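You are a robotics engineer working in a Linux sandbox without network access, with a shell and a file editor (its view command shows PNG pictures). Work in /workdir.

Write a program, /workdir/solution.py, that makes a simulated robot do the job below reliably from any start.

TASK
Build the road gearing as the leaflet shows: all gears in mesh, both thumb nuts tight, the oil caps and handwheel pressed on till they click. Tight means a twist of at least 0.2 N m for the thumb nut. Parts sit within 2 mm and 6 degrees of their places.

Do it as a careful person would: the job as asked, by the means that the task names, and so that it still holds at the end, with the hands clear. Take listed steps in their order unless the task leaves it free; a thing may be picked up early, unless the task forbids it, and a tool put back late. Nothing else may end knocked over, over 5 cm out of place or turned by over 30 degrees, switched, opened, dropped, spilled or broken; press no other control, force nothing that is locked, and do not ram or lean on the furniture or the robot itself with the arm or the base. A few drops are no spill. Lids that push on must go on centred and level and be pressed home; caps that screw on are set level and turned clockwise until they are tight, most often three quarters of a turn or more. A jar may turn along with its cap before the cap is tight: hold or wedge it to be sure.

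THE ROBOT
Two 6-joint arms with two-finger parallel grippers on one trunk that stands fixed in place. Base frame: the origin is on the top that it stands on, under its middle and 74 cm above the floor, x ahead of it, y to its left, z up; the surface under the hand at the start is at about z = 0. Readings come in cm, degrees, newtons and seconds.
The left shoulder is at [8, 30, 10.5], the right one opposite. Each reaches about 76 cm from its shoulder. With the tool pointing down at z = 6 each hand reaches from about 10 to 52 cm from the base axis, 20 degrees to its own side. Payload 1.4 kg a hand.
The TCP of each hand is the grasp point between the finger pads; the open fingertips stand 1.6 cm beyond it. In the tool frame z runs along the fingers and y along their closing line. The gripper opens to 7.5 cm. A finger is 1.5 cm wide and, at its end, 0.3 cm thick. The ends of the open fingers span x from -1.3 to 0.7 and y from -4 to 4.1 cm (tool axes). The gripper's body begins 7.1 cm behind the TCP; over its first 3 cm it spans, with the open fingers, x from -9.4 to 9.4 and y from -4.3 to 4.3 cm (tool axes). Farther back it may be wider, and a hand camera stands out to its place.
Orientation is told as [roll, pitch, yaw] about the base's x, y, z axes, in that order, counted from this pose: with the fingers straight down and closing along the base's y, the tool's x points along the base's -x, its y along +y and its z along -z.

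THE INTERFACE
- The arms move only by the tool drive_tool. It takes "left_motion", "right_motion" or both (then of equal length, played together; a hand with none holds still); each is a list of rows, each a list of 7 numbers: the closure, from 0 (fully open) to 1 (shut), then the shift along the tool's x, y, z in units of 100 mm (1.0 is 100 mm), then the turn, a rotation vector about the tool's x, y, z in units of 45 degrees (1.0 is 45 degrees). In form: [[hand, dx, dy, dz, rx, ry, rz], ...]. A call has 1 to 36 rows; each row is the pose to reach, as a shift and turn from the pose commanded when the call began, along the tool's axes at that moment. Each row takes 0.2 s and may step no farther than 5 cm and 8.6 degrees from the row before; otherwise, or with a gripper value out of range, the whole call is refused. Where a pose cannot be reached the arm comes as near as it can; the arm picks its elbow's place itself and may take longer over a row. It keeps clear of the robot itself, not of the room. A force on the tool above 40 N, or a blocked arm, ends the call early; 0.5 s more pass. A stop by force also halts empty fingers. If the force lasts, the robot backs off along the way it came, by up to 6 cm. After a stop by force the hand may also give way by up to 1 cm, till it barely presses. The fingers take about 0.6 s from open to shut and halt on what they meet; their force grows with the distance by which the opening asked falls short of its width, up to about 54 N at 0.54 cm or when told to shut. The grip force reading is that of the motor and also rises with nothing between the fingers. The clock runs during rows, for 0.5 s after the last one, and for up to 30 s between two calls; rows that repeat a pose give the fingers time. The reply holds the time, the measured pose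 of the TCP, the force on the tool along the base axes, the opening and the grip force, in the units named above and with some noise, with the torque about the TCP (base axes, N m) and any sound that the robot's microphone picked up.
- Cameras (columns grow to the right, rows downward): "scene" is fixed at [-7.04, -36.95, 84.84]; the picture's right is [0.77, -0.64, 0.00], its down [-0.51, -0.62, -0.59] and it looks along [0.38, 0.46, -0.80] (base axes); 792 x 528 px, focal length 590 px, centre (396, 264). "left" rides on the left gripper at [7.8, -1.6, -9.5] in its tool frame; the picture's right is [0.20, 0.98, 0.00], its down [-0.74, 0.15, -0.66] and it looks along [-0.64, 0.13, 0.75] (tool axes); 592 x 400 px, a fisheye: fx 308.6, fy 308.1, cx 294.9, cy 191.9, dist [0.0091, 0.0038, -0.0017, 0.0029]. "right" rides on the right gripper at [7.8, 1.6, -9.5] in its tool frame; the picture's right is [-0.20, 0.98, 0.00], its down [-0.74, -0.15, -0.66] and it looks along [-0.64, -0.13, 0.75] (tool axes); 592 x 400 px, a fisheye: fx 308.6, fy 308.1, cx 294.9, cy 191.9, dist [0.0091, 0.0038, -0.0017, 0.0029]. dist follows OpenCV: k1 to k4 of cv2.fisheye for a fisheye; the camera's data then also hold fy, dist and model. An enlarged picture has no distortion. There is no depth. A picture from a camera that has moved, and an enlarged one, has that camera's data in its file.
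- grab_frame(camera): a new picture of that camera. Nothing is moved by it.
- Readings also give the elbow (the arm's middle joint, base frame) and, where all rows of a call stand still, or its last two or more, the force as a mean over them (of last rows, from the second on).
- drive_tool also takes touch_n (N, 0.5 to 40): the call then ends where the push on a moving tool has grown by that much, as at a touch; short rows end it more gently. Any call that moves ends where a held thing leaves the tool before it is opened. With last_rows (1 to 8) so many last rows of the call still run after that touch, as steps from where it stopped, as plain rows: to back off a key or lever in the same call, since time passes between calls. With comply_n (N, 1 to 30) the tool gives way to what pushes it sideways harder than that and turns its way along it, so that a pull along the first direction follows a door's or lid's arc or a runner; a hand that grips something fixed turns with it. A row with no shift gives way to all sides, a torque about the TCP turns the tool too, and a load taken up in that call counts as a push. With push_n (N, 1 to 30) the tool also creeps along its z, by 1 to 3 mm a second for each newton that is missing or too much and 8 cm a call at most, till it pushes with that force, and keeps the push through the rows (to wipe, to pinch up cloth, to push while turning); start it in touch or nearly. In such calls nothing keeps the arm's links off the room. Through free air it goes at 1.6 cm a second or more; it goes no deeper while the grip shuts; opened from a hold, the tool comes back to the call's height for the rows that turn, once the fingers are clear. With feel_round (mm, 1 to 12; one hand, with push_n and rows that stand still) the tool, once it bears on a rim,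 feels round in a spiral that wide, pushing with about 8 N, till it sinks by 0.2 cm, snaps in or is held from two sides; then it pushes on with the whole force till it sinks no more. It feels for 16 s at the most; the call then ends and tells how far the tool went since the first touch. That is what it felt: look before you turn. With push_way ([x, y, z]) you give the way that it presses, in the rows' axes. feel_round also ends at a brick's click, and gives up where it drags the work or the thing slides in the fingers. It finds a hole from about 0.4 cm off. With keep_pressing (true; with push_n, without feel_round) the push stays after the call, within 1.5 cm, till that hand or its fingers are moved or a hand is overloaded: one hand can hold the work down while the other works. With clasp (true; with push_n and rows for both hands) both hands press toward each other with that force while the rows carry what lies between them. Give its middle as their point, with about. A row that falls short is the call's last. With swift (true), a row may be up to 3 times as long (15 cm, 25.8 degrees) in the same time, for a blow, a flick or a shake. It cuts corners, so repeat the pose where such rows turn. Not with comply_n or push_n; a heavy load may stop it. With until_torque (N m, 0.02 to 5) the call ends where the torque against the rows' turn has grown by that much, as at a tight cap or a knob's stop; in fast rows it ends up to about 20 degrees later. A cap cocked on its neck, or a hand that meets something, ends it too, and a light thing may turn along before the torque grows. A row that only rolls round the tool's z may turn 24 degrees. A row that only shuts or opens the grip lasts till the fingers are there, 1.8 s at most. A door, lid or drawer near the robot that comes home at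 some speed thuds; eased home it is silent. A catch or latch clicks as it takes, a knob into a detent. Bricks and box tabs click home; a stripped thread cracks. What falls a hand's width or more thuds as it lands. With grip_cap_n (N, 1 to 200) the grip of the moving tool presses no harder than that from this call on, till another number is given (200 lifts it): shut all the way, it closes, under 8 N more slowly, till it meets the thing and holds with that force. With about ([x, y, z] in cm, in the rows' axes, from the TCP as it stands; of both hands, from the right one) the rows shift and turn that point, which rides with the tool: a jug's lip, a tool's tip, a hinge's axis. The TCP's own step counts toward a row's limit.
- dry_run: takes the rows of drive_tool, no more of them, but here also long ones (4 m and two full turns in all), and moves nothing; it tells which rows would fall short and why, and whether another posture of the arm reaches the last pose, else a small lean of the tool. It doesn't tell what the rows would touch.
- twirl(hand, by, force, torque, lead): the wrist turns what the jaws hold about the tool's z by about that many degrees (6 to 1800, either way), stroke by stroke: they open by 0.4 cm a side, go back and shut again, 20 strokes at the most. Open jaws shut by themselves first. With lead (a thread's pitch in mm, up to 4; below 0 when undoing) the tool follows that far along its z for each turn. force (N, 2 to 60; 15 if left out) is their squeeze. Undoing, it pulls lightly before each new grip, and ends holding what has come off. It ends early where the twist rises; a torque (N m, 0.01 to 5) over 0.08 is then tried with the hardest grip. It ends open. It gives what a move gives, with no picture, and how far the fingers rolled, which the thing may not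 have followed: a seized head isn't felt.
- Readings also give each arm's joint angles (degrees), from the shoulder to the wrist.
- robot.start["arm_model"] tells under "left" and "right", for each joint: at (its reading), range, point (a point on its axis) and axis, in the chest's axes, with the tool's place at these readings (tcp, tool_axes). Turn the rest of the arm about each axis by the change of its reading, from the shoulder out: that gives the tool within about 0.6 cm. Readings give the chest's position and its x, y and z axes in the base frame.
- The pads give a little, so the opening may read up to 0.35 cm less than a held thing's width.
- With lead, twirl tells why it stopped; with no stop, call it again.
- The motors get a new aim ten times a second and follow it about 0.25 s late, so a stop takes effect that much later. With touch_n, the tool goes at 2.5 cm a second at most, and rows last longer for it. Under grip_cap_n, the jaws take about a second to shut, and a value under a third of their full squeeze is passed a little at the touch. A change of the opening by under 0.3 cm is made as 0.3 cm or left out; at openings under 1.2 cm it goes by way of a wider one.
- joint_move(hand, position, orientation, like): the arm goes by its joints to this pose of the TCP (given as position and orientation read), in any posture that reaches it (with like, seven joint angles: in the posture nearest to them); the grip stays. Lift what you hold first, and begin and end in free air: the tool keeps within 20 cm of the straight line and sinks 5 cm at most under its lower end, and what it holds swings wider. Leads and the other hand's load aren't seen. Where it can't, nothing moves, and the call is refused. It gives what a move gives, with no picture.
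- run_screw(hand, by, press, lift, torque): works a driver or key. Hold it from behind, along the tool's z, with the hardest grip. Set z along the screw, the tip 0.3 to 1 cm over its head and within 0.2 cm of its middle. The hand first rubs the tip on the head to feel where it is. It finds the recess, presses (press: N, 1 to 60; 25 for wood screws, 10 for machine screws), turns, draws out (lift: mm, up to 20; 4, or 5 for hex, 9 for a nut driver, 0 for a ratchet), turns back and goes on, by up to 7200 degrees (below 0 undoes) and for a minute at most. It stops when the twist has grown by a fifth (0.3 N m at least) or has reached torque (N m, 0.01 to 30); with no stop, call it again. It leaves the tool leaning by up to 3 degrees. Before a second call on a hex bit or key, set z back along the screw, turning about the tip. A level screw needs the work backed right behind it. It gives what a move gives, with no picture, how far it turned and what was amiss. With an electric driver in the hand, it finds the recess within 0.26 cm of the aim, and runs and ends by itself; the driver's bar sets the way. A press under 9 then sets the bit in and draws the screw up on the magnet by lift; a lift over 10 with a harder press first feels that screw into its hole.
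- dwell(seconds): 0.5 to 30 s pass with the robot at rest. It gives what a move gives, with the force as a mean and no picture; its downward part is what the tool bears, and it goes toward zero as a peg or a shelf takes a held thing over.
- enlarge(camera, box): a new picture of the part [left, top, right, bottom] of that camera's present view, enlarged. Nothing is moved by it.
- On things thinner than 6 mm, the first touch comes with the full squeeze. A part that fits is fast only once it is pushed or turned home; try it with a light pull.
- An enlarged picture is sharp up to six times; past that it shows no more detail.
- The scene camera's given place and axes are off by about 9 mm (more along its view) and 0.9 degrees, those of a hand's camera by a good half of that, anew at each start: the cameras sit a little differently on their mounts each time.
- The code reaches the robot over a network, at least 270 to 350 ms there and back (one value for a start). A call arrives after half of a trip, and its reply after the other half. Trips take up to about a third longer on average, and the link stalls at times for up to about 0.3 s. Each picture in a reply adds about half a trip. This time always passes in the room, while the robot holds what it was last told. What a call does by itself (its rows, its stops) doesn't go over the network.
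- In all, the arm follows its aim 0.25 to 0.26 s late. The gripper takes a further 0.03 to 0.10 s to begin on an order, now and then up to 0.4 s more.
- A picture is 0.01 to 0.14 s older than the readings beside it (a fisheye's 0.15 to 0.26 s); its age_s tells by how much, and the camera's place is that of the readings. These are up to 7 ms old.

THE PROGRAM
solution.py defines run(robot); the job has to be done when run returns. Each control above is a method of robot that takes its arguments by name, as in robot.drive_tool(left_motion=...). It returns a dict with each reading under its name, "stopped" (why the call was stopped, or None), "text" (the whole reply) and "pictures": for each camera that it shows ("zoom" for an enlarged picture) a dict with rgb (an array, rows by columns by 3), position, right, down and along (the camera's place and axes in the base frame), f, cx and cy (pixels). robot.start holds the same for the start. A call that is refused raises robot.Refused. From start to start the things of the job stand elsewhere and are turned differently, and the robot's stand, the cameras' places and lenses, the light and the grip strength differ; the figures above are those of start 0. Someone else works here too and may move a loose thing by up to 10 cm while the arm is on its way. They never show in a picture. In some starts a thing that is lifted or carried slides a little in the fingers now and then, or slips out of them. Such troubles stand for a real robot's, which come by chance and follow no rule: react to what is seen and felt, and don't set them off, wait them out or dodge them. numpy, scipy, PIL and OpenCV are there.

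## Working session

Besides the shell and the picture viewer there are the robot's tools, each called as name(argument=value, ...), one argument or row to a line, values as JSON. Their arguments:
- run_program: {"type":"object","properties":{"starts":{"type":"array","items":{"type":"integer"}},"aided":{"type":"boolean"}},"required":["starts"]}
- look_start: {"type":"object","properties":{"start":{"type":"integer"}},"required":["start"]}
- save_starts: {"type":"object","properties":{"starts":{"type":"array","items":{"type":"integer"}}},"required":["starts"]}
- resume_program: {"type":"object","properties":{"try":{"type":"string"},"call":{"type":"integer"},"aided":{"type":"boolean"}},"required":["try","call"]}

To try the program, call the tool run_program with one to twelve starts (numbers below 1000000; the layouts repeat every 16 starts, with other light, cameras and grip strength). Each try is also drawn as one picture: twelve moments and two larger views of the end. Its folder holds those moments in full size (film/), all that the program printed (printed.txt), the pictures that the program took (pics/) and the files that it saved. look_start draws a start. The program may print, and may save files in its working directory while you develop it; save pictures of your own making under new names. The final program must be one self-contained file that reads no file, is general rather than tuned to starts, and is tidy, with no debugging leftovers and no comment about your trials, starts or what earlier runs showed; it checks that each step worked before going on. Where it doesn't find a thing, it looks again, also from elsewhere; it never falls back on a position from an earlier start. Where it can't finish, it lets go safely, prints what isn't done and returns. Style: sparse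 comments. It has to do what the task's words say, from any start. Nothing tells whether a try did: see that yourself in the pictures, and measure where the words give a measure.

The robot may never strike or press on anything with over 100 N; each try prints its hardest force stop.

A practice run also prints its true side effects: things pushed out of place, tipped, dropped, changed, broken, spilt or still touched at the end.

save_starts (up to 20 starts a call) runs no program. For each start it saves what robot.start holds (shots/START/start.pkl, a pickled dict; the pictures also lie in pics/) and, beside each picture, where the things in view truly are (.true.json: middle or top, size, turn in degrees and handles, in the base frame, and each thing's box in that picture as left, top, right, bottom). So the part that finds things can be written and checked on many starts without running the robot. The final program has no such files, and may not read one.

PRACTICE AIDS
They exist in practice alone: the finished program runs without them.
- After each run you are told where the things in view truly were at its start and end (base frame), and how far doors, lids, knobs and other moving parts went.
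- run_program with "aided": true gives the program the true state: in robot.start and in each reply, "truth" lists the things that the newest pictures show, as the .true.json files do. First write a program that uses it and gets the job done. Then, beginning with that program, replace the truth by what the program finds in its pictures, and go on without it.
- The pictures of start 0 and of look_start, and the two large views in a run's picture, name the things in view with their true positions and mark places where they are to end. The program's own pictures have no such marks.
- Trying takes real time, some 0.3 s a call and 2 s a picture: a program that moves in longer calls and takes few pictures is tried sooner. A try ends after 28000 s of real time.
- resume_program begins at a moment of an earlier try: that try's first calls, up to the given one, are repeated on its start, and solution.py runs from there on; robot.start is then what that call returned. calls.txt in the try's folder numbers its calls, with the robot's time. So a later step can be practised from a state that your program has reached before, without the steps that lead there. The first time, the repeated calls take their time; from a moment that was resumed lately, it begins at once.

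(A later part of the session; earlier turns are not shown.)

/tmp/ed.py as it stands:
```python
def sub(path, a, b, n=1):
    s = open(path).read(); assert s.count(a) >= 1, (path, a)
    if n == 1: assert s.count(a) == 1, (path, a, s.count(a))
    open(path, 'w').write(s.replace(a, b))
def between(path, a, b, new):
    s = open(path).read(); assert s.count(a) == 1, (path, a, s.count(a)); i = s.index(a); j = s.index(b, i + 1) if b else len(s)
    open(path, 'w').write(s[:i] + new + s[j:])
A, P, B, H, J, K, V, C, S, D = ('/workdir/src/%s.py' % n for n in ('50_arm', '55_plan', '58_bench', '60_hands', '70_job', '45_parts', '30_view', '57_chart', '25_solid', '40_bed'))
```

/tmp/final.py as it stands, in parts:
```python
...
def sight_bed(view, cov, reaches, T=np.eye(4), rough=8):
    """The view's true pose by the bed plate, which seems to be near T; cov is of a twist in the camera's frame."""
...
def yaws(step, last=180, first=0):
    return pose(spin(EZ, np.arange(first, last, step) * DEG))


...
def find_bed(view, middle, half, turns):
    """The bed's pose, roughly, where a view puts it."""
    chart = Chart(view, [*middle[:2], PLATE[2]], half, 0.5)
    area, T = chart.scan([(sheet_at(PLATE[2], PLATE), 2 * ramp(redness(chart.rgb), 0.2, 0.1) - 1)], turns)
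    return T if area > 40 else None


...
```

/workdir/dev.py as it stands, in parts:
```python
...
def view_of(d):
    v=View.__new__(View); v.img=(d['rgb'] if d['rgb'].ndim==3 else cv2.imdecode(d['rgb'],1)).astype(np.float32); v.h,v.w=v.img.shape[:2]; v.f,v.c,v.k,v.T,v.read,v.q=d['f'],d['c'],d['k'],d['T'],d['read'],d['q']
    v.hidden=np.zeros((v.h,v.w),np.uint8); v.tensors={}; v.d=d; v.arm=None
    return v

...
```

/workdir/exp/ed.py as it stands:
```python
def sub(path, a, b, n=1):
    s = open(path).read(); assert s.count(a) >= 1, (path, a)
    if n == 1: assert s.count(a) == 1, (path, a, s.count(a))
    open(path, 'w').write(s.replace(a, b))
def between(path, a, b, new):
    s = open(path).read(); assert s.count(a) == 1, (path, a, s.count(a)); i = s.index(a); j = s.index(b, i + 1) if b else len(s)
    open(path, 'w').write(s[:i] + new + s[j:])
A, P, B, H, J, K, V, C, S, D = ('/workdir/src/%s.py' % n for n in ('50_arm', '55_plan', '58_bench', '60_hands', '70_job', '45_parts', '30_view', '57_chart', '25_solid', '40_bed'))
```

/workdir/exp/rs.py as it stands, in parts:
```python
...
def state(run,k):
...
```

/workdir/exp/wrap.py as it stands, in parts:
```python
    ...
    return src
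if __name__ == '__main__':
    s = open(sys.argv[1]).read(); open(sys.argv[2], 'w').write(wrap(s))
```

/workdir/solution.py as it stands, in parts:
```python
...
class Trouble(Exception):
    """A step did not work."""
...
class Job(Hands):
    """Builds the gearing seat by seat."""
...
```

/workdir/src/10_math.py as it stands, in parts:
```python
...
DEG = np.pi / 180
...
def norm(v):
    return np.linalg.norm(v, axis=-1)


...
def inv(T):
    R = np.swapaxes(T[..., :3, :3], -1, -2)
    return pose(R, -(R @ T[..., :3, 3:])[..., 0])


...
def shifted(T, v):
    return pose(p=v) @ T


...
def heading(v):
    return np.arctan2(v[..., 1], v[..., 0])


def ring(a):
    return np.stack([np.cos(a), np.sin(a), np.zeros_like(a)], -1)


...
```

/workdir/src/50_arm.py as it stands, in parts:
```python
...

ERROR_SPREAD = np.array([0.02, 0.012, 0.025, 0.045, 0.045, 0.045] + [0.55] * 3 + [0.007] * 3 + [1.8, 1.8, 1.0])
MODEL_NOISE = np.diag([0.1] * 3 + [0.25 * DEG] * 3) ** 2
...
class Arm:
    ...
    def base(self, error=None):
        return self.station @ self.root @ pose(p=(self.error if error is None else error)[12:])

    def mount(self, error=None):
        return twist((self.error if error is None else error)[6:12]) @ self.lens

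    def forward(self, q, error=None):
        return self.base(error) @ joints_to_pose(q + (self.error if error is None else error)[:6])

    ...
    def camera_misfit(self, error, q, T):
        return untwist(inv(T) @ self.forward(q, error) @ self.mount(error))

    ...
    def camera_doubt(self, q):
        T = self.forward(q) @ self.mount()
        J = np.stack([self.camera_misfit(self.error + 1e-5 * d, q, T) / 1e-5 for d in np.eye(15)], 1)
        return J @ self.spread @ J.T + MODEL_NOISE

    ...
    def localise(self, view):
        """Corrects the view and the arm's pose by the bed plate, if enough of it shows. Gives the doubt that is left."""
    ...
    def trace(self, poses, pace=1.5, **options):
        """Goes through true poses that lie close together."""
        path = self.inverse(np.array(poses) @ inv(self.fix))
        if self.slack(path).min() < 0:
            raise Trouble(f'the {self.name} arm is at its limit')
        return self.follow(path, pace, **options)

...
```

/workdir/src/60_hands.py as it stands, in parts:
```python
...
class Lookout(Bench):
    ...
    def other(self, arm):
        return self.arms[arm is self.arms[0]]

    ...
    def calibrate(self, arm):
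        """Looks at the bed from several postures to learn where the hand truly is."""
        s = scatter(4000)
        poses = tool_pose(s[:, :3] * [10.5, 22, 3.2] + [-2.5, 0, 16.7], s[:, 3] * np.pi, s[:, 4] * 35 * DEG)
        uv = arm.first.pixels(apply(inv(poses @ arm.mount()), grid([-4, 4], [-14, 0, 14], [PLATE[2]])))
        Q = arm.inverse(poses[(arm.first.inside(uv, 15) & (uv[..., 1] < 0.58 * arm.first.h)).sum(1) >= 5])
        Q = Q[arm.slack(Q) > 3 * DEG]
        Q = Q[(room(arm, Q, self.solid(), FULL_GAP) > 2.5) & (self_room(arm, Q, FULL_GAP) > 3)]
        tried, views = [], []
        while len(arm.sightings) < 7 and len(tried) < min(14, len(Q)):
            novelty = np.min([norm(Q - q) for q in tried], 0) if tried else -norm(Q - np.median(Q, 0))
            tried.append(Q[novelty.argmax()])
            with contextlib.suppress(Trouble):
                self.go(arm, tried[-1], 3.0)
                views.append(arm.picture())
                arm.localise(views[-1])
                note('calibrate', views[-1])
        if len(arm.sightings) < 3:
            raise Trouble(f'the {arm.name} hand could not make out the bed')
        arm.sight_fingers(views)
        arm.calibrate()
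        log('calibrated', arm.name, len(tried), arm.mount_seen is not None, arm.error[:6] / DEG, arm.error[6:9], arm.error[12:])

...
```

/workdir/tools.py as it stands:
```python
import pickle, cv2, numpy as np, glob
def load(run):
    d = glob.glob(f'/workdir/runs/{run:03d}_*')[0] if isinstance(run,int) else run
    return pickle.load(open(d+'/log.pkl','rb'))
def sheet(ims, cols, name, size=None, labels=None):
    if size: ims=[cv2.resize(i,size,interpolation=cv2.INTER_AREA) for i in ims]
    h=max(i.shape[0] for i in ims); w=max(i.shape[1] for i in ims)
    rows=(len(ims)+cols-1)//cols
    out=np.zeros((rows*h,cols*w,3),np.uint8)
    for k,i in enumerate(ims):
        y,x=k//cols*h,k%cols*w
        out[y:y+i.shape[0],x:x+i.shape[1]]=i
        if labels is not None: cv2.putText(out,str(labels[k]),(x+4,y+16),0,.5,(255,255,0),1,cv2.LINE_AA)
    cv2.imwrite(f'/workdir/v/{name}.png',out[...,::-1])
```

View /workdir/v/a.png

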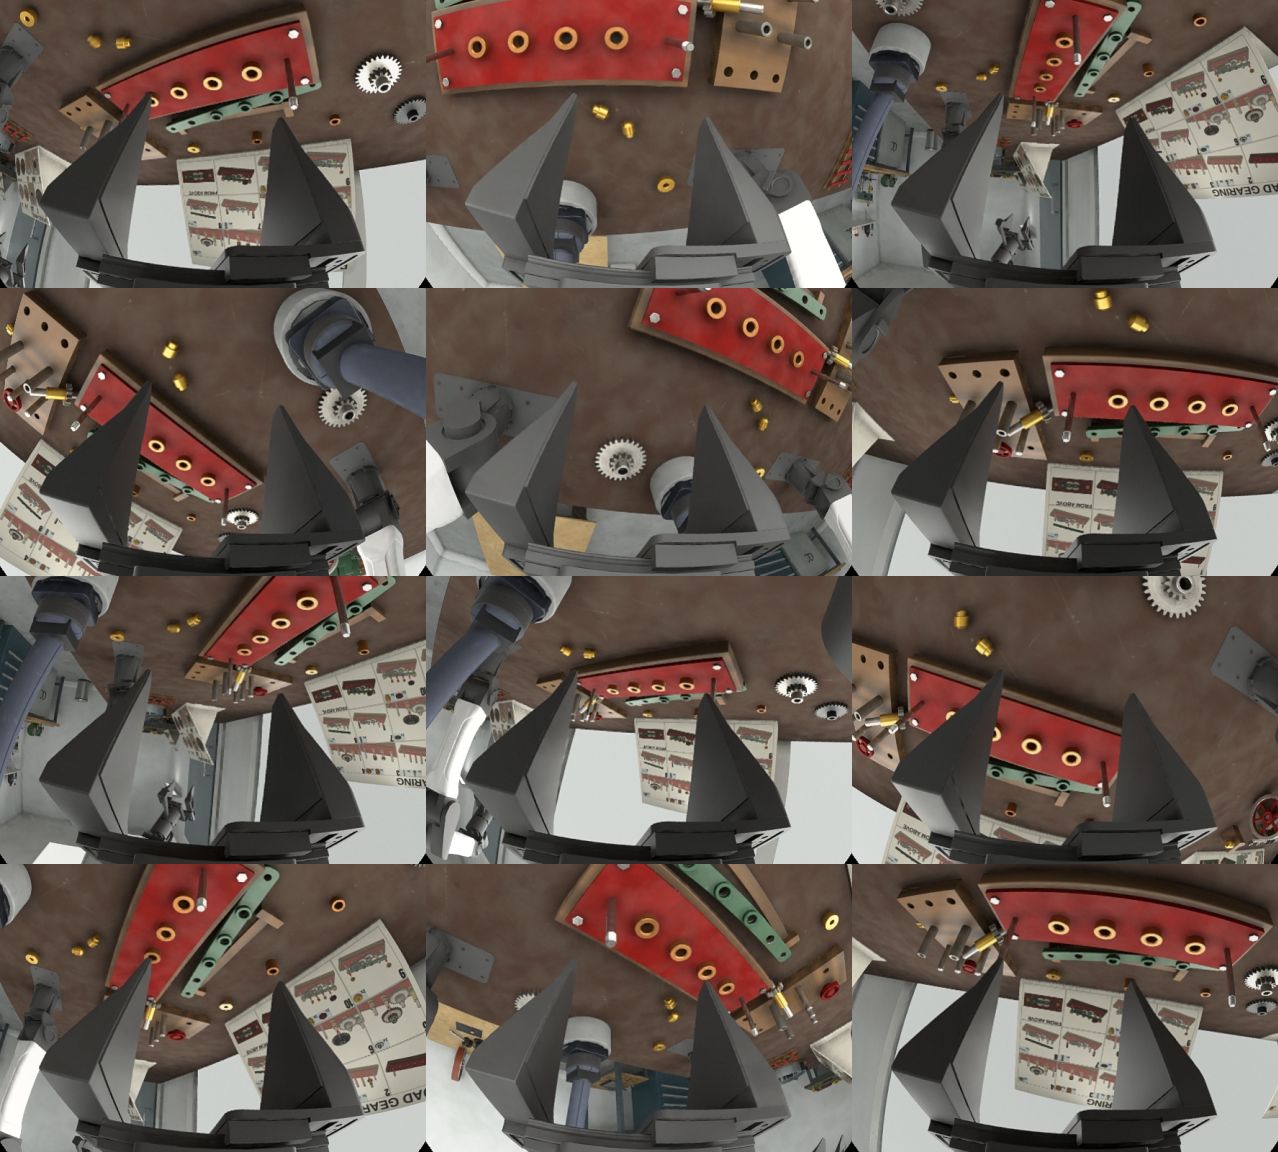

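```bash
cd /workdir && cat exp/full.py; cat exp/stop.py; cat mk; : > resume.txt; cat > exp/survey.py <<'EOF'

def _stop(self, seat):
    raise Trouble('survey only')
Job.complete = _stop
EOF
./mk exp/full.py exp/survey.py; wc -l solution.py
```

```text
def inventory(job): log('PARTS', [(p.kind.name, p.centre.round(1).tolist(), 'lies' if lies(p.kind, p.T) else '') for p in job.parts if not p.seat], 'missing', [k.name for k in job.missing()])
_complete = Job.complete
def complete(self, seat):
    k = self.seats.index(seat); checkpoint(self, k)
    if k == 0: inventory(self)
    _complete(self, seat)
Job.complete = complete
def resumed(robot):
    lines = [l.split() for l in open('/workdir/resume.txt') if l.strip()]
    line = min(lines, key=lambda l: abs(float(l[1]) - robot.start['t']) if len(l) > 1 else 0); path = line[0]
    job = restore(robot, path); robot.n = job.calls
    if len(line) > 2:
        for a in job.arms: a.reply = robot.start; a.command = a.reading(); a.opening = a.gap; a.fix = np.eye(4)
        p = job.loose(next(s for s in job.seats if not s.done).kind)[0]; p.T = pose(p=[float(line[2]), float(line[3]), 0]); job.forget(p)
    robot.start = dict(pickle.load(open(os.path.dirname(path) + '/start.pkl', 'rb')))
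    pickle.dump(robot.start, open('start.pkl', 'wb'))
    return job
def run(robot):
    robot = Counted(robot)
    try:
        if robot.start.get('t', 0) > 5:
            job = resumed(robot)
        else:
            job = Job(robot); pickle.dump({k: v for k, v in robot.start.items()}, open('start.pkl', 'wb'))
        JOB[0] = job
        job.build(); checkpoint(job, 'end')
        log('END', 'ALL DONE' if all(s.done for s in job.seats) else 'NOT DONE', 't', robot.t, 'calls', robot.n)
    except Exception: log(traceback.format_exc())
    save(); signal.setitimer(signal.ITIMER_REAL, 0)


class Enough(BaseException): pass
def build(self):
    try: self.complete(next(s for s in self.seats if not s.done))
    except Trouble: log('GAVE UP', traceback.format_exc())
    for a in self.arms: self.park(a)
Job.build = build; LIMIT[0] = 1500
#!/bin/bash
cd /workdir; cat src/[0-9]*.py exp/devlib.py "$@" > solution.py; python3 -m py_compile solution.py
3157 solution.py
```

run_program(
  starts=[287],
)

```text
start 287: the program ran to its end; ended at 113 s after 47 calls; force stops 0; side effects: none; picture: runs/047_start287/film.png
truly, at the start (base frame, cm): stub axle middle [34.5, -21.8, 3.7], turned -90.0 degrees; stub axle middle [34.5, -26.0, 3.7], turned -90.0 degrees; stub axle middle [34.5, -30.2, 3.7], turned -90.0 degrees; pinion shaft middle [30.6, -19.8, 3.0], turned -44.0 degrees; short spacer middle [42.4, 17.5, 0.5], turned 134.0 degrees; tall spacer middle [43.8, 2.7, 1.0], turned -146.0 degrees; double gear middle [2.5, 10.9, 1.6], turned 85.0 degrees; double gear middle [32.7, 24.5, 1.6], turned 157.0 degrees; final drive gear middle [43.5, 32.9, 1.1], turned 3.0 degrees; bearing bridge middle [33.6, 1.9, 1.4], turned 96.0 degrees; pillar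 middle [28.5, -22.5, 4.6], turned -90.0 degrees; pillar middle [28.5, -29.5, 4.6], turned -90.0 degrees; thumb nut middle [44.6, -12.1, 0.7], turned 76.0 degrees; thumb nut middle [4.3, -15.9, 0.7], turned 92.0 degrees; oil cap middle [16.3, -6.1, 0.9], turned 63.0 degrees; oil cap middle [13.9, -9.7, 0.9], turned -167.0 degrees
truly, at the end (base frame, cm): stub axle middle [34.5, -21.8, 3.7], turned -90.0 degrees; stub axle middle [34.5, -26.0, 3.7], turned -90.0 degrees; stub axle middle [34.5, -30.2, 3.7], turned -90.0 degrees; pinion shaft middle [30.6, -19.8, 3.0], turned -44.0 degrees; short spacer middle [42.4, 17.5, 0.5], turned 134.0 degrees; tall spacer middle [43.8, 2.7, 1.0], turned -146.0 degrees; double gear middle [2.5, 10.9, 1.6], turned 85.0 degrees; double gear middle [32.7, 24.5, 1.6], turned 157.0 degrees; final drive gear middle [43.5, 32.9, 1.1], turned 3.0 degrees; bearing bridge middle [33.6, 1.9, 1.4], turned 96.0 degrees; pillar middle [28.5, -22.5, 4.6], turned -90.0 degrees; pillar middle [28.5, -29.5, 4.6], turned -90.0 degrees; thumb nut middle [44.6, -12.1, 0.7], turned 76.0 degrees; thumb nut middle [4.3, -15.9, 0.7], turned 92.0 degrees; oil cap middle [16.3, -6.1, 0.9], turned 63.0 degrees; oil cap middle [13.9, -9.7, 0.9], turned -167.0 degrees
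Stopped, as the left hand could not make out the bed. Not done: pinion shaft, stub axle, stub axle, stub axle, short spacer, tall spacer, double gear, double gear, final drive gear, pillar, pillar, bearing bridge, thumb nut, thumb nut, handwheel, oil cap, oil cap, oil cap
```

```bash
cd /workdir && cut -c1-160 runs/047_start287/log.txt | grep -v "#" | head -30; grep -h "^station\| station" runs/04[234]_*/log.txt | cut -c1-90 | head -40; grep -n -A22 "def refine" src/30_view.py
```

```text
station [0.84, 0.57] [-0.03, 0.03, -0.01]
leaflet 58.16 [24.98, 0.55] 1.54
block 50.32 [35.55, 20.4] 36.55 0.1 shown 1.0
leaflet 163.71 [24.58, 0.55] -0.46
  bed 193 0.51
  bed 303 0.93
  bed 263 0.89
  bed 45 0.12
  bed 38 0.12
  bed 38 0.11
  bed 34 0.11
  bed 59 0.16
  bed 36 0.1
  bed 9 0.03
  bed 45 0.16
  bed 33 0.1
  bed 42 0.11
  bed 35 0.11
FAILED Traceback (most recent call last):
  File "solution.py", line 3050, in build
    self.survey()
    ~~~~~~~~~~~^^
  File "solution.py", line 1903, in survey
    self.calibrate(arm)
    ~~~~~~~~~~~~~~^^^^^
  File "solution.py", line 1953, in calibrate
    raise Trouble(f'the {arm.name} hand could not make out the bed')
<run_path>.Trouble: the left hand could not make out the bed

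CHECKPOINT end call 47 t 113.0 real 70
station [0.99, 0.66] [0.1, 0.13, 0.07]
station [1.0, 0.73] [0.02, -0.07, 0.0]
station [0.96, 0.68] [0.04, 0.15, 0.23]
station [0.97, 0.71] [0.05, -0.3, 0.25]
station [0.97, 0.69] [0.04, -0.22, 0.27]
station [0.9, 0.63] [0.01, -0.08, 0.09]
station [0.97, 0.69] [0.01, -0.13, 0.15]
station [0.97, 0.7] [-0.02, 0.04, 0.03]
station [1.0, 0.66] [-0.06, 0.35, 0.04]
station [0.85, 0.58] [-0.01, -0.16, 0.17]
station [0.97, 0.7] [0.02, 0.09, 0.13]
station [0.97, 0.7] [0.01, -0.1, 0.1]
station [0.99, 0.72] [-0.05, 0.09, 0.02]
station [0.95, 0.67] [0.0, 0.07, 0.15]
station [0.98, 0.71] [-0.09, -0.05, 0.02]
station [1.0, 0.73] [0.01, -0.02, 0.01]
station [0.98, 0.62] [0.22, 0.26, 0.14]
station [0.99, 0.7] [0.08, 0.14, 0.08]
station [0.99, 0.71] [0.08, -0.1, 0.04]
station [1.0, 0.67] [-0.07, -0.06, -0.01]
station [0.96, 0.69] [0.04, -0.31, 0.35]
station [0.97, 0.7] [0.05, -0.19, 0.24]
station [0.86, 0.58] [0.02, -0.11, 0.17]
station [0.99, 0.69] [-0.14, -0.07, -0.08]
station [0.97, 0.7] [0.2, -0.17, 0.35]
station [0.88, 0.61] [-0.08, -0.1, 0.3]
station [0.96, 0.68] [0.05, -0.16, 0.25]
station [0.98, 0.7] [0.03, -0.09, 0.15]
120:def refine(view, T, frame, cov, contour, reaches, prior=None, noise=1.0):
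121-    """Moves the body at world pose T till its edges meet the picture's; cov is of a twist in frame."""
122-    C, F = inv(view.T) @ frame, inv(frame) @ (T if prior is None else prior)
123-    d, info = untwist(inv(frame) @ T @ inv(F)), np.linalg.inv(cov)
124-    H, support, count = info, 0.0, 0
125-    for reach in reaches:
126-        M = C @ twist(d) @ F
127-        c = contour(view.T @ M)
128-        uv, n = image_normals(view, M, c)
129-        seen = view.shows(uv, reach / 2 + 2)
130-        if seen.sum() < 6:
131-            return Fit(T, cov, 0.0, 0)
132-        X, uv, n = c.X[seen], uv[seen], n[seen]
133-        offset, strength = trace(view, uv, n, reach, None if c.mix is None else c.mix[seen])
134-        found = uv + offset[:, None] * n
135-        weight = np.clip((strength - 1.0) / (strength + 3.0), 0, 1) * view.shows(found)
136-        if c.check:
137-            weight = weight * c.check(view, found, n, seen)
138-        width = max(0.22 * reach, 0.4)
139-        for _ in range(4):
140-            steps = d + np.vstack([np.zeros(6), 1e-4 * np.eye(6)])
141-            e = ((view.pixels(apply(C @ twist(steps) @ F, X)) - found) * n).sum(-1)
142-            J, e = (e[1:] - e[0]).T / 1e-4, e[0]
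```

```bash
cd /workdir && sed -n 1,30p exp/devlib.py | cut -c1-220; cat > exp/h5.py <<'EOF'
from rs import *
run='047_start287'
L = load('/workdir/runs/' + run); job = state(run, 'end'); arm=job.arms[0]
print('station',arm.station[:3,3].round(2), heading(arm.station[:3,0])/DEG, 'error',(arm.error[:6]/DEG).round(1),arm.error[6:9].round(2),arm.error[12:].round(2))
V=[view_of(d) for d in L if d['tag']=='calibrate'] if 'tag' in L[0] else None
print(L[0].keys())
EOF
./py exp/h5.py; cat dev.py | cut -c1-200 | head -40
```

```text
import pickle, time, os, traceback, signal, threading
BORN, LAST, LIMIT = time.time(), [time.time()], [4500]
class Overdue(BaseException): pass
def watchdog(*a):
    if time.time() - LAST[0] > 400 or time.time() - BORN > LIMIT[0]:
        log('WATCHDOG', ''.join(traceback.format_stack(a[1])[-8:])); save(); os._exit(3)
def guard():
    try: signal.signal(signal.SIGALRM, watchdog); signal.setitimer(signal.ITIMER_REAL, 10, 10)
    except ValueError:
        import sys; me = threading.get_ident()
        def loop():
            while True: time.sleep(10); watchdog(0, sys._current_frames()[me])
        threading.Thread(target=loop, daemon=True).start()
LOG, JOB = [], [None]
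def log(*a):
    if a[0] == 'TROUBLE': a = (*a, [f'{f.name}:{f.lineno}' for f in traceback.extract_tb(a[1].__traceback__)][1:])
    with open('log.txt', 'a') as f: print(*[(np.round(np.asarray(x, float), 2) + 0).tolist() if isinstance(x, (np.ndarray, float, np.floating)) or isinstance(x, list) and x and isinstance(x[0], float) else x for x in a],
def note(tag, v, kind=None, fit=None):
    if tag in ('identify',): return
    job = JOB[0]; arm = v.arm; d = dict(tag=tag, f=v.f, c=v.c, k=v.k, T=v.T, read=v.read, q=getattr(v, 'q', None), kind=kind and kind.name, fit=fit and fit.T, score=fit and fit.score, call=job and job.robot.n)
    same = next((e for e in LOG[-8:] if e.get('id') == id(v) and e['sum'] == float(v.img[::9, ::9].sum())), None)
    d.update(id=id(v), sum=float(v.img[::9, ::9].sum()), rgb=same['rgb'] if same else cv2.imencode('.jpg', v.img.astype(np.uint8), [1, 95, cv2.IMWRITE_JPEG_SAMPLING_FACTOR, cv2.IMWRITE_JPEG_SAMPLING_FACTOR_444])[1])
    if arm: d.update(h=arm.name, gap=arm.gap, tool=arm.T, mount=arm.mount(), lens=arm.lens, hold=arm.hold, load=arm.load and arm.load.kind.name)
    if job: d.update(parts=[(p.kind.name, p.T, bool(p.seat)) for p in job.parts])
    LOG.append(d)
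    if tag != 'guess': log('   #%d' % (len(LOG) - 1), tag)
def save():
    pickle.dump(LOG, open('log.pkl', 'wb'))
class Counted:
    def __init__(self, robot, n=0): guard(); self.r, self.n, self.start, self.Refused, self.t, self.last = robot, n, robot.start, robot.Refused, 0, None
station [-21.61  -0.29  -0.  ] -0.4600422082375364 error [ 0.5  0.1 -1.3 -5.2  1.3 -0.7] [-0.87 -0.1   0.11] [-5.56  1.08 -0.48]
dict_keys(['tag', 'f', 'c', 'k', 'T', 'read', 'q', 'kind', 'fit', 'score', 'call', 'id', 'sum', 'rgb', 'parts'])
import glob as _g, pickle, time
for _f in sorted(_g.glob('/workdir/src/[0-9]*.py')): exec(compile(open(_f).read(),_f,'exec'))
from tools import *
np.set_printoptions(precision=2, suppress=True, linewidth=170)
def read_pose(r,h):
    a=np.radians(r[h+'_orientation']); return pose(spin(EZ,a[2])@spin(EY,a[1])@spin(EX,a[0])@DOWN,r[h+'_position'])
def overlay(v, items, z=1):
    im=np.ascontiguousarray(np.clip(v.img,0,255).astype(np.uint8))
    if z!=1: im=cv2.resize(im,None,fx=z,fy=z,interpolation=cv2.INTER_CUBIC)
    for k,X in enumerate(items):
        col=[(0,255,255),(255,0,255),(0,255,0),(255,255,0)][k%4]
        for u in v.project(X):
            if abs(u).max()<5000: cv2.circle(im,tuple(int(x) for x in ((u+.5)*z-.5)*8),7,col,-1,cv2.LINE_AA,3)
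    return im
def view_of(d):
    v=View.__new__(View); v.img=(d['rgb'] if d['rgb'].ndim==3 else cv2.imdecode(d['rgb'],1)).astype(np.float32); v.h,v.w=v.img.shape[:2]; v.f,v.c,v.k,v.T,v.read,v.q=d['f'],d['c'],d['k'],d['T'],d['read
    v.hidden=np.zeros((v.h,v.w),np.uint8); v.tensors={}; v.d=d; v.arm=None
    return v

KINDS_BY_NAME = {k.name: k for k in (AXLE, PINION, SHORT, TALL, DOUBLE, FINAL, PILLAR, NUT, CAP, WHEEL, BRIDGE)}
def log(*a): print(*[np.round(x, 2).tolist() if isinstance(x, (np.ndarray, float, np.floating)) else x for x in a])
def note(*a): pass
def show(run, ids, name='a', cols=4, size=440):
    L=load(run); ims=[]
    for i in ids:
        d=L[i]; v=view_of(d); items=[]
        if d.get('fit') is not None: items=[apply(d['fit'],outline_of(KINDS_BY_NAME[d['kind']],v)(d['fit']).X)]
        im=overlay(v,items); ims.append(cv2.resize(im,(size,int(size*v.h/v.w)),interpolation=cv2.INTER_AREA))
    sheet(ims,cols,name,None,[f"{i} {L[i]['tag']} {L[i].get('score') or 0:.2f}" for i in ids])
```

```bash
cd /workdir && cat > exp/h5.py <<'EOF'
from rs import *
import dev
run='047_start287'
L = load('/workdir/runs/' + run); job = state(run, 'end'); arm=job.arms[0]
e2,s2,two=arm.error.copy(),arm.spread.copy(),list(arm.sightings)
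V=[view_of(d) for d in L if d['tag']=='calibrate']
dev.log=lambda *a: None
S=[]
for v in V:
    arm.error,arm.spread=np.zeros(15),np.diag(ERROR_SPREAD**2); arm.error[12]=-3.9
    doubt=2*arm.camera_doubt(v.q); v.T=arm.forward(v.q)@arm.mount()
    rough=find_bed(v,[0,0],22,yaws(3,13,-12))
    fit=sight_bed(v,doubt,[40,25,14,7,4,2.5,2],np.eye(4) if rough is None else rough)
    m=arm.camera_misfit(e2,v.q,fit.T); arm.error,arm.spread=e2,s2; D=2*arm.camera_doubt(v.q)
    print(fit.count,round(fit.support,2),'misfit2',m[:3].round(1),(m[3:]/DEG).round(1),'doubt',np.sqrt(np.diag(D))[:3].round(1),(np.sqrt(np.diag(D))[3:]/DEG).round(1), round(np.sqrt(np.trace(D[3:,3:]))/DEG,2))
    if fit.support>.75: S.append((v.q, fit.T, np.linalg.cholesky(np.linalg.inv(MODEL_NOISE + 4 * fit.cov)).T))
arm.sightings=S; arm.error=np.zeros(15)
for _ in range(3): arm.calibrate()
print((arm.error[:6]/DEG).round(1),arm.error[6:9].round(2),(arm.error[9:12]/DEG).round(2),arm.error[12:].round(2))
for q,T,_ in S: m=arm.camera_misfit(arm.error,q,T); print(m[:3].round(2),(m[3:]/DEG).round(2))
print('two',[ (arm.camera_misfit(arm.error,q,T)/[1,1,1,DEG,DEG,DEG]).round(1) for q,T,_ in two])
EOF
./py exp/h5.py; grep -h "calibrated" runs/04[234]_*/log.txt | cut -c1-140 | awk 'NR%3==0' | head -20
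```

```text
193 0.51 misfit2 [ 5.6  0.4 -1.2] [0.1 1.4 1.5] doubt [0.8 0.5 0.5] [1.3 0.8 1. ] 1.81
304 0.93 misfit2 [-0.4 -1.3 -1.3] [ 1.1 -0.5 -0.1] doubt [0.4 0.6 0.4] [1.  0.9 0.7] 1.5
264 0.9 misfit2 [ 1.5  0.1 -0.3] [1.7 0.6 0.3] doubt [0.6 0.4 0.4] [0.8 0.7 1. ] 1.49
254 0.68 misfit2 [-1.   1.2  1.2] [-1.5 -0.5  0. ] doubt [0.9 0.7 0.6] [1.3 1.1 1.1] 1.98
131 0.43 misfit2 [-3.1 -2.9 -0.8] [0.3 3.4 1.8] doubt [0.4 0.6 0.5] [1.  0.9 0.7] 1.5
302 0.81 misfit2 [0.6 1.3 1.5] [-1.2  0.7  0.7] doubt [0.9 0.7 0.7] [1.4 0.9 1.1] 1.96
133 0.46 misfit2 [ 3.1  2.3 -3.4] [ 3.1  0.7 -2.8] doubt [0.6 0.4 0.4] [0.9 0.9 1. ] 1.63
106 0.28 misfit2 [ 9.4  2.5 -4.2] [ 0.8 -5.2 -1.1] doubt [0.9 0.5 0.5] [1.3 0.8 1.2] 1.95
235 0.62 misfit2 [-0.4  1.7  1.1] [-1.   1.   0.8] doubt [0.9 0.7 0.6] [1.4 1.  0.9] 1.98
143 0.47 misfit2 [ 2.2 -0.6 -1.2] [0.5 1.6 1.9] doubt [0.6 0.4 0.4] [0.9 0.9 0.9] 1.55
84 0.3 misfit2 [-2.2 -1.2 -2.2] [1.4 2.6 1.1] doubt [0.4 0.4 0.5] [1.  0.7 0.8] 1.47
302 0.8 misfit2 [0.5 0.8 1.8] [-1.3  0.8  0.9] doubt [0.9 0.5 0.6] [1.4 0.8 1.2] 2.01
263 0.7 misfit2 [0.1 1.  1.7] [-1.9  0.8  1. ] doubt [0.9 0.6 0.6] [1.4 0.9 1.1] 1.97
298 0.94 misfit2 [ 0.8 -1.1 -1. ] [ 1.6 -0.   0.5] doubt [0.4 0.5 0.4] [0.9 1.  0.8] 1.52
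[-0.9 -0.  -1.4 -7.8 -1.3  1. ] [-0.73 -0.16  0.08] [-0.   -0.1  -0.02] [-9.36  1.03 -0.5 ]
[0.2  2.7  1.22] [-1.22  2.77  1.73]
[-2.09 -0.09 -0.22] [-2.04 -0.43  0.53]
[-1.2  -1.44 -2.79] [ 0.36 -1.85 -2.53]
[-1.48 -0.59 -2.95] [ 0.33 -1.29 -3.14]
[-1.3   2.23  1.12] [-2.15  2.15  1.1 ]
two [array([ 0.2,  2.7,  1.2, -1.2,  2.8,  1.7]), array([-2.1, -0.1, -0.2, -2. , -0.5,  0.5])]
calibrated left 8 True [-0.03, -0.16, -0.43, 2.47, -0.39, -2.23] [0.25, -0.19, -0.05] [0.38, -2.03, -0.44]
calibrated right 7 True [0.3, 0.3, -1.05, -3.56, -1.66, -1.33] [0.9, 0.03, -0.29] [-3.48, -0.62, -0.31]
calibrated left 7 True [-0.03, 0.23, -0.53, 0.57, 2.46, -1.9] [0.49, -0.36, -0.89] [-1.21, 2.65, -0.25]
calibrated right 7 True [-0.46, 0.83, -0.48, 5.67, -1.53, 2.59] [-0.73, 0.42, 0.24] [2.13, 3.64, -0.75]
calibrated left 9 True [0.53, 0.19, -0.19, -1.19, 1.11, -0.57] [0.67, -0.86, -0.5] [-0.6, -0.3, -0.02]
calibrated right 7 True [0.17, 0.31, -0.13, 2.95, -1.2, -2.61] [0.2, 0.09, 0.01] [-0.28, 1.07, -0.39]
calibrated left 7 True [0.75, -0.02, -0.72, 1.55, -1.15, -1.48] [-0.17, -0.68, -0.81] [1.14, -0.21, -0.51]
calibrated right 8 True [0.11, 0.09, -1.09, 0.63, -1.19, -0.65] [-0.41, 0.24, 0.05] [-0.03, -0.12, -0.55]
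calibrated left 7 True [0.38, -0.13, 0.52, 3.69, -0.9, 0.57] [-0.19, 0.13, -0.51] [1.36, -1.82, -0.25]
calibrated right 7 True [0.49, 0.18, -1.84, -1.9, -0.68, 0.58] [0.06, 0.16, -0.52] [0.19, 0.48, -0.68]
calibrated left 8 True [0.64, -0.38, 0.69, 2.24, 1.27, -2.51] [0.45, -0.18, -0.71] [1.93, -0.28, 0.05]
calibrated right 7 True [0.84, 0.35, -0.58, 0.4, -1.67, 1.37] [1.08, 0.19, -0.97] [-0.91, 0.79, -0.27]
calibrated left 7 True [0.85, 0.44, -0.63, 2.4, -1.26, -1.52] [0.94, 0.16, -0.53] [-0.91, 0.0, -0.39]
calibrated right 7 True [0.34, 0.58, -0.98, 0.23, -2.52, -3.94] [0.1, -0.23, -0.23] [-0.01, 1.31, -0.4]
calibrated left 14 True [0.74, 0.06, 0.46, 1.21, 0.28, -0.34] [-0.41, -0.16, 0.09] [0.7, -0.24, 0.14]
calibrated right 9 True [-0.4, 0.57, -0.86, 0.04, 0.12, -0.23] [0.37, 0.46, 0.11] [-0.81, 0.02, -0.43]
calibrated left 7 True [-0.52, 0.07, 0.13, 2.48, 1.49, 4.56] [0.55, -0.32, -0.57] [1.16, 0.06, -0.13]
calibrated right 7 True [-0.21, 0.11, -1.62, -2.12, -0.84, 0.56] [0.14, -0.01, -0.76] [0.1, -1.86, -0.57]
```

```bash
cd /workdir && ./py - <<'EOF'
from ed import *
between(A,"        def residuals(e):\n","    def sight_fingers",'''        def misfits(e):
            return (root @ self.camera_misfit(e, q, T)[..., None])[..., 0]

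        def residuals(e, weights):
            seen = [] if self.mount_seen is None else self.mount_seen[1] @ (e[6:12] - self.mount_seen[0])
            return np.concatenate([(weights * misfits(e)).ravel(), e / ERROR_SPREAD, seen])
        for _ in range(5):
            weights = np.maximum(1, norm(misfits(self.error)) / 4)[:, None] ** -0.5
            r = residuals(self.error, weights)
            J = np.stack([(residuals(self.error + 1e-5 * d, weights) - r) / 1e-5 for d in np.eye(15)], 1)
            self.spread = np.linalg.inv(J.T @ J)
            self.error = self.error - self.spread @ J.T @ r

''')
EOF
sed -n '/def calibrate/,/def sight_fingers/p' src/50_arm.py
cat > exp/h6.py <<'EOF'
from rs import *
import dev,sys
def replay(run,k,verbose=False,shift=(0,0)):
    L = load('/workdir/runs/' + run); job = state(run, k); out=[]
    for arm in job.arms:
        V=[view_of(d) for d in L if d['tag']=='calibrate' and d['h']==arm.name]
        if not V: continue
        arm.error,arm.spread,arm.sightings,arm.mount_seen=np.zeros(15),np.diag(ERROR_SPREAD**2),[],None
        arm.station=shifted(arm.station,np.array([*shift,0]))
        res=[]; dev.log=lambda *a: res.append(f'{a[1]}/{a[2]:.2f}')
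        for v in V:
            arm.fix=np.eye(4); v.T=arm.forward(v.q)@arm.mount(); arm.localise(v)
        m=np.array([arm.camera_misfit(arm.error,q,T) for q,T,_ in arm.sightings]).reshape(-1,6)
        print(run[-3:],arm.name[0],len(arm.sightings),'of',len(V),'rms',np.sqrt((m[:,:3]**2).mean()).round(2),(np.sqrt((m[:,3:]**2).mean())/DEG).round(2),arm.error[12:].round(1),(arm.error[:6]/DEG).round(1) if verbose else '',*(res if verbose else []))
if __name__=='__main__':
    replay('047_start287','end',True)
EOF
./py exp/h6.py
```

```text
    def calibrate(self):
        q, T, root = (np.array(a) for a in zip(*self.sightings))

        def misfits(e):
            return (root @ self.camera_misfit(e, q, T)[..., None])[..., 0]

        def residuals(e, weights):
            seen = [] if self.mount_seen is None else self.mount_seen[1] @ (e[6:12] - self.mount_seen[0])
            return np.concatenate([(weights * misfits(e)).ravel(), e / ERROR_SPREAD, seen])
        for _ in range(5):
            weights = np.maximum(1, norm(misfits(self.error)) / 4)[:, None] ** -0.5
            r = residuals(self.error, weights)
            J = np.stack([(residuals(self.error + 1e-5 * d, weights) - r) / 1e-5 for d in np.eye(15)], 1)
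            self.spread = np.linalg.inv(J.T @ J)
            self.error = self.error - self.spread @ J.T @ r

    def sight_fingers(self, views):
287 l 13 of 14 rms 0.08 0.28 [-7.3  0.9 -0.1] [ 0.6  0.  -0.5 -6.4 -0.5 -0.5] 193/0.51 304/0.93 263/0.90 254/0.68 286/0.93 302/0.81 281/0.88 283/0.75 235/0.62 259/0.79 212/0.79 302/0.80 261/0.69 298/0.94
```

```bash
cd /workdir && cat > exp/h7.py <<'EOF'
from rs import *
import glob,os
for r in sorted(glob.glob('runs/04[234]_*'))[::2]+['runs/047_start287']:
    job=state(os.path.basename(r),'end')
    print(r[-3:],'station',job.arms[0].station[:2,3].round(1),round(heading(job.arms[0].station[:3,0])/DEG,1),*[(a.root[:3,3].round(1).tolist(),a.base()[:3,3].round(1).tolist()) for a in job.arms], 'scene z err', (job.scene.read@inv(job.scene.T))[2,3].round(1))
EOF
./py exp/h7.py
```

```text
240 station [-26.9  -9.5] -0.4 ([6.0, 30.0, 10.5], [-18.3, 20.3, 10.0]) ([6.0, -30.0, 10.5], [-20.4, -39.5, 10.1]) scene z err 0.6
242 station [-24.1  -9. ] -0.0 ([6.0, 30.0, 10.5], [-20.5, 20.7, 10.3]) ([6.0, -30.0, 10.5], [-21.6, -39.6, 10.2]) scene z err -0.6
244 station [-24.5  -2.4] -0.5 ([6.0, 30.0, 10.5], [-19.4, 30.3, 10.3]) ([6.0, -30.0, 10.5], [-20.2, -29.5, 10.2]) scene z err -0.6
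246 station [-23.6   1.8] 0.9 ([6.0, 30.0, 10.5], [-18.7, 30.4, 10.4]) ([6.0, -30.0, 10.5], [-19.0, -29.1, 9.9]) scene z err 0.9
248 station [-24.3 -10.6] -0.2 ([6.0, 30.0, 10.5], [-19.2, 20.0, 10.3]) ([6.0, -30.0, 10.5], [-18.7, -39.6, 10.3]) scene z err 0.1
250 station [-26.5  -9.3] -0.4 ([6.0, 30.0, 10.5], [-19.1, 20.4, 10.1]) ([6.0, -30.0, 10.5], [-20.0, -39.5, 10.3]) scene z err -1.4
252 station [-25.5  -7.9] 0.2 ([6.0, 30.0, 10.5], [-20.2, 20.6, 10.6]) ([6.0, -30.0, 10.5], [-19.3, -39.6, 10.4]) scene z err 0.8
254 station [-27.2   0.2] -0.5 ([6.0, 30.0, 10.5], [-20.3, 30.6, 10.4]) ([6.0, -30.0, 10.5], [-21.3, -29.4, 9.9]) scene z err 1.3
256 station [-26.9  -9.5] -0.7 ([6.0, 30.0, 10.5], [-18.6, 20.2, 10.2]) ([6.0, -30.0, 10.5], [-20.5, -39.6, 10.7]) scene z err 1.7
258 station [-25.5 -10.7] -0.9 ([6.0, 30.0, 10.5], [-20.4, 20.6, 10.4]) ([6.0, -30.0, 10.5], [-21.6, -39.6, 10.3]) scene z err 1.3
260 station [-26.   -0.8] -0.0 ([6.0, 30.0, 10.5], [-19.5, 30.2, 10.1]) ([6.0, -30.0, 10.5], [-20.0, -29.5, 10.1]) scene z err -1.7
262 station [-25.7   0.8] -0.6 ([6.0, 30.0, 10.5], [-18.5, 30.6, 10.5]) ([6.0, -30.0, 10.5], [-19.0, -28.9, 9.7]) scene z err -1.6
265 station [-26.8   2.4] -0.2 ([6.0, 30.0, 10.5], [-18.5, 30.5, 10.5]) ([6.0, -30.0, 10.5], [-19.0, -29.6, 9.6]) scene z err -0.6
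270 station [-27.6   2.3] 0.5 ([6.0, 30.0, 10.5], [-20.3, 30.4, 10.4]) ([6.0, -30.0, 10.5], [-21.1, -29.6, 10.0]) scene z err -0.2
287 station [-21.6  -0.3] -0.5 ([6.0, 30.0, 10.5], [-20.9, 30.8, 10.0]) ([6.0, -30.0, 10.5], [-15.9, -30.3, 10.5]) scene z err -1.0
```

```bash
cd /workdir && ./py - <<'EOF'
from ed import *
sub(A,"[1.8, 1.8, 1.0]","[2.2, 2.2, 1.0]")
sub(H,'''        """Looks at the bed from several postures to learn where the hand truly is."""
''','''        """Looks at the bed from several postures to learn where the hand truly is."""
        arm.error[12:14] = 0.8 * self.other(arm).error[12:14]
''')
EOF
cat > exp/h8.py <<'EOF'
from h6 import *
import glob,os
from multiprocessing import Pool
def f(a):
    r,s=a; replay(os.path.basename(r),'end',False,s)
R=sorted(glob.glob('runs/04[234]_*'))
rng=np.random.default_rng(0)
with Pool(4) as p: p.map(f,[(r,(0,0) if k%2 else 6*ring(rng.uniform(0,7))[:2]) for k,r in enumerate(R)],1)
EOF
time ./py exp/h8.py | sort | paste - - | cut -c1-150
```

```text
240 l 9 of 9 rms 0.08 0.21 [ 3.7  5.6 -0.2] 	240 r 6 of 7 rms 0.09 0.2 [ 2.2  5.7 -0.1] 
241 l 8 of 8 rms 0.09 0.23 [ 0.1 -2.1 -0.5] 	241 r 7 of 7 rms 0.06 0.2 [-0.9 -1.7 -0.8] 
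242 l 7 of 7 rms 0.13 0.33 [-0.5 -6.  -0.2] 	242 r 7 of 7 rms 0.06 0.2 [-1.6 -6.3 -0.2] 
243 l 6 of 8 rms 0.09 0.24 [ 0.9  1.2 -0.2] 	243 r 7 of 7 rms 0.09 0.28 [-0.9  1.5 -0.5] 
244 l 7 of 7 rms 0.09 0.23 [-7.1  0.9 -0.3] 	244 r 7 of 7 rms 0.11 0.28 [-7.1  1.2 -0.7] 
245 l 5 of 7 rms 0.08 0.21 [ 2.   3.4 -0.2] 	245 r 6 of 7 rms 0.11 0.24 [ 2.1  3.6 -0.2] 
246 l 7 of 7 rms 0.09 0.23 [-6.6 -2.  -0.3] 	246 r 7 of 7 rms 0.1 0.32 [-7.8 -1.6 -0.4] 
247 l 7 of 9 rms 0.11 0.23 [-0.6 -0.4 -0.1] 	247 r 9 of 9 rms 0.11 0.28 [-0.1 -0.1 -0.4] 
248 l 7 of 7 rms 0.08 0.25 [-6.1  3.9 -0.4] 	248 r 7 of 7 rms 0.07 0.2 [-5.3  4.3 -0.5] 
249 l 10 of 11 rms 0.11 0.3 [ 2.8  0.5 -0.7] 	249 r 4 of 8 rms 0.06 0.18 [ 2.   0.4 -0.2] 
250 l 7 of 7 rms 0.13 0.31 [-5.  -0.9 -0.1] 	250 r 7 of 7 rms 0.1 0.25 [-5.3 -0.8 -0.1] 
251 l 8 of 8 rms 0.07 0.17 [ 1.1 -0.2 -0.2] 	251 r 7 of 8 rms 0.09 0.25 [-0.1 -0.1 -0.4] 
252 l 6 of 7 rms 0.09 0.17 [ 2.1  3.6 -0.2] 	252 r 7 of 7 rms 0.06 0.19 [ 2.8  3.7 -0.6] 
253 l 7 of 7 rms 0.09 0.25 [ 1.3 -1.8 -0.2] 	253 r 7 of 7 rms 0.07 0.22 [-0.1 -1.7 -0.7] 
254 l 8 of 8 rms 0.09 0.26 [-1.8  6.  -0.3] 	254 r 6 of 7 rms 0.07 0.22 [-2.3  5.9 -0.4] 
255 l 7 of 8 rms 0.07 0.19 [-3.6  1.9 -0.4] 	255 r 7 of 7 rms 0.13 0.34 [-2.   1.6 -0.6] 
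256 l 8 of 8 rms 0.07 0.18 [ 6.5  3.6 -0.1] 	256 r 7 of 7 rms 0.07 0.19 [ 5.4  3.7 -0.3] 
257 l 7 of 7 rms 0.07 0.23 [-0.6  0.4 -0.3] 	257 r 5 of 7 rms 0.07 0.16 [-0.9  0.9 -0.2] 
258 l 7 of 7 rms 0.14 0.43 [-7.2 -0.3 -0.1] 	258 r 9 of 9 rms 0.08 0.24 [-7.3 -0.5 -0.4] 
259 l 7 of 7 rms 0.12 0.35 [-1.1  0.1 -0.3] 	259 r 7 of 7 rms 0.09 0.24 [-2.1  0.2 -0.5] 
260 l 8 of 8 rms 0.1 0.21 [-4.5  4.2 -0.4] 	260 r 6 of 7 rms 0.1 0.26 [-5.   4.6 -0.3] 
261 l 8 of 8 rms 0.22 0.38 [ 1.1  0.1 -0.4] 	261 r 9 of 9 rms 0.14 0.38 [ 0.8  0.1 -1.3] 
262 l 12 of 14 rms 0.07 0.23 [-5.3 -0.2 -0.4] 	262 r 7 of 7 rms 0.11 0.37 [-5.1  0.2 -0.6] 
263 l 6 of 7 rms 0.15 0.45 [-0.8 -0.3  0. ] 	263 r 9 of 9 rms 0.08 0.27 [-0.9 -0.2 -0.4] 
265 l 7 of 7 rms 0.08 0.2 [-3.6 -0.2 -0.4] 	265 r 10 of 11 rms 0.09 0.3 [-3.7 -0.3 -0.6] 
267 l 6 of 7 rms 0.08 0.19 [ 1.   0.  -0.1] 	267 r 7 of 8 rms 0.07 0.24 [-0.4  0.  -0.5] 
270 l 7 of 7 rms 0.08 0.2 [-4.6 -3.3 -0.3] 	270 r 7 of 7 rms 0.05 0.19 [-5.9 -3.3 -0.1] 
271 l 6 of 8 rms 0.11 0.34 [-2.7  0.8 -1. ] 	271 r 7 of 7 rms 0.1 0.33 [-0.7  0.4 -0.3] 
real	0m9.731s
user	0m17.284s
sys	0m0.851s
```

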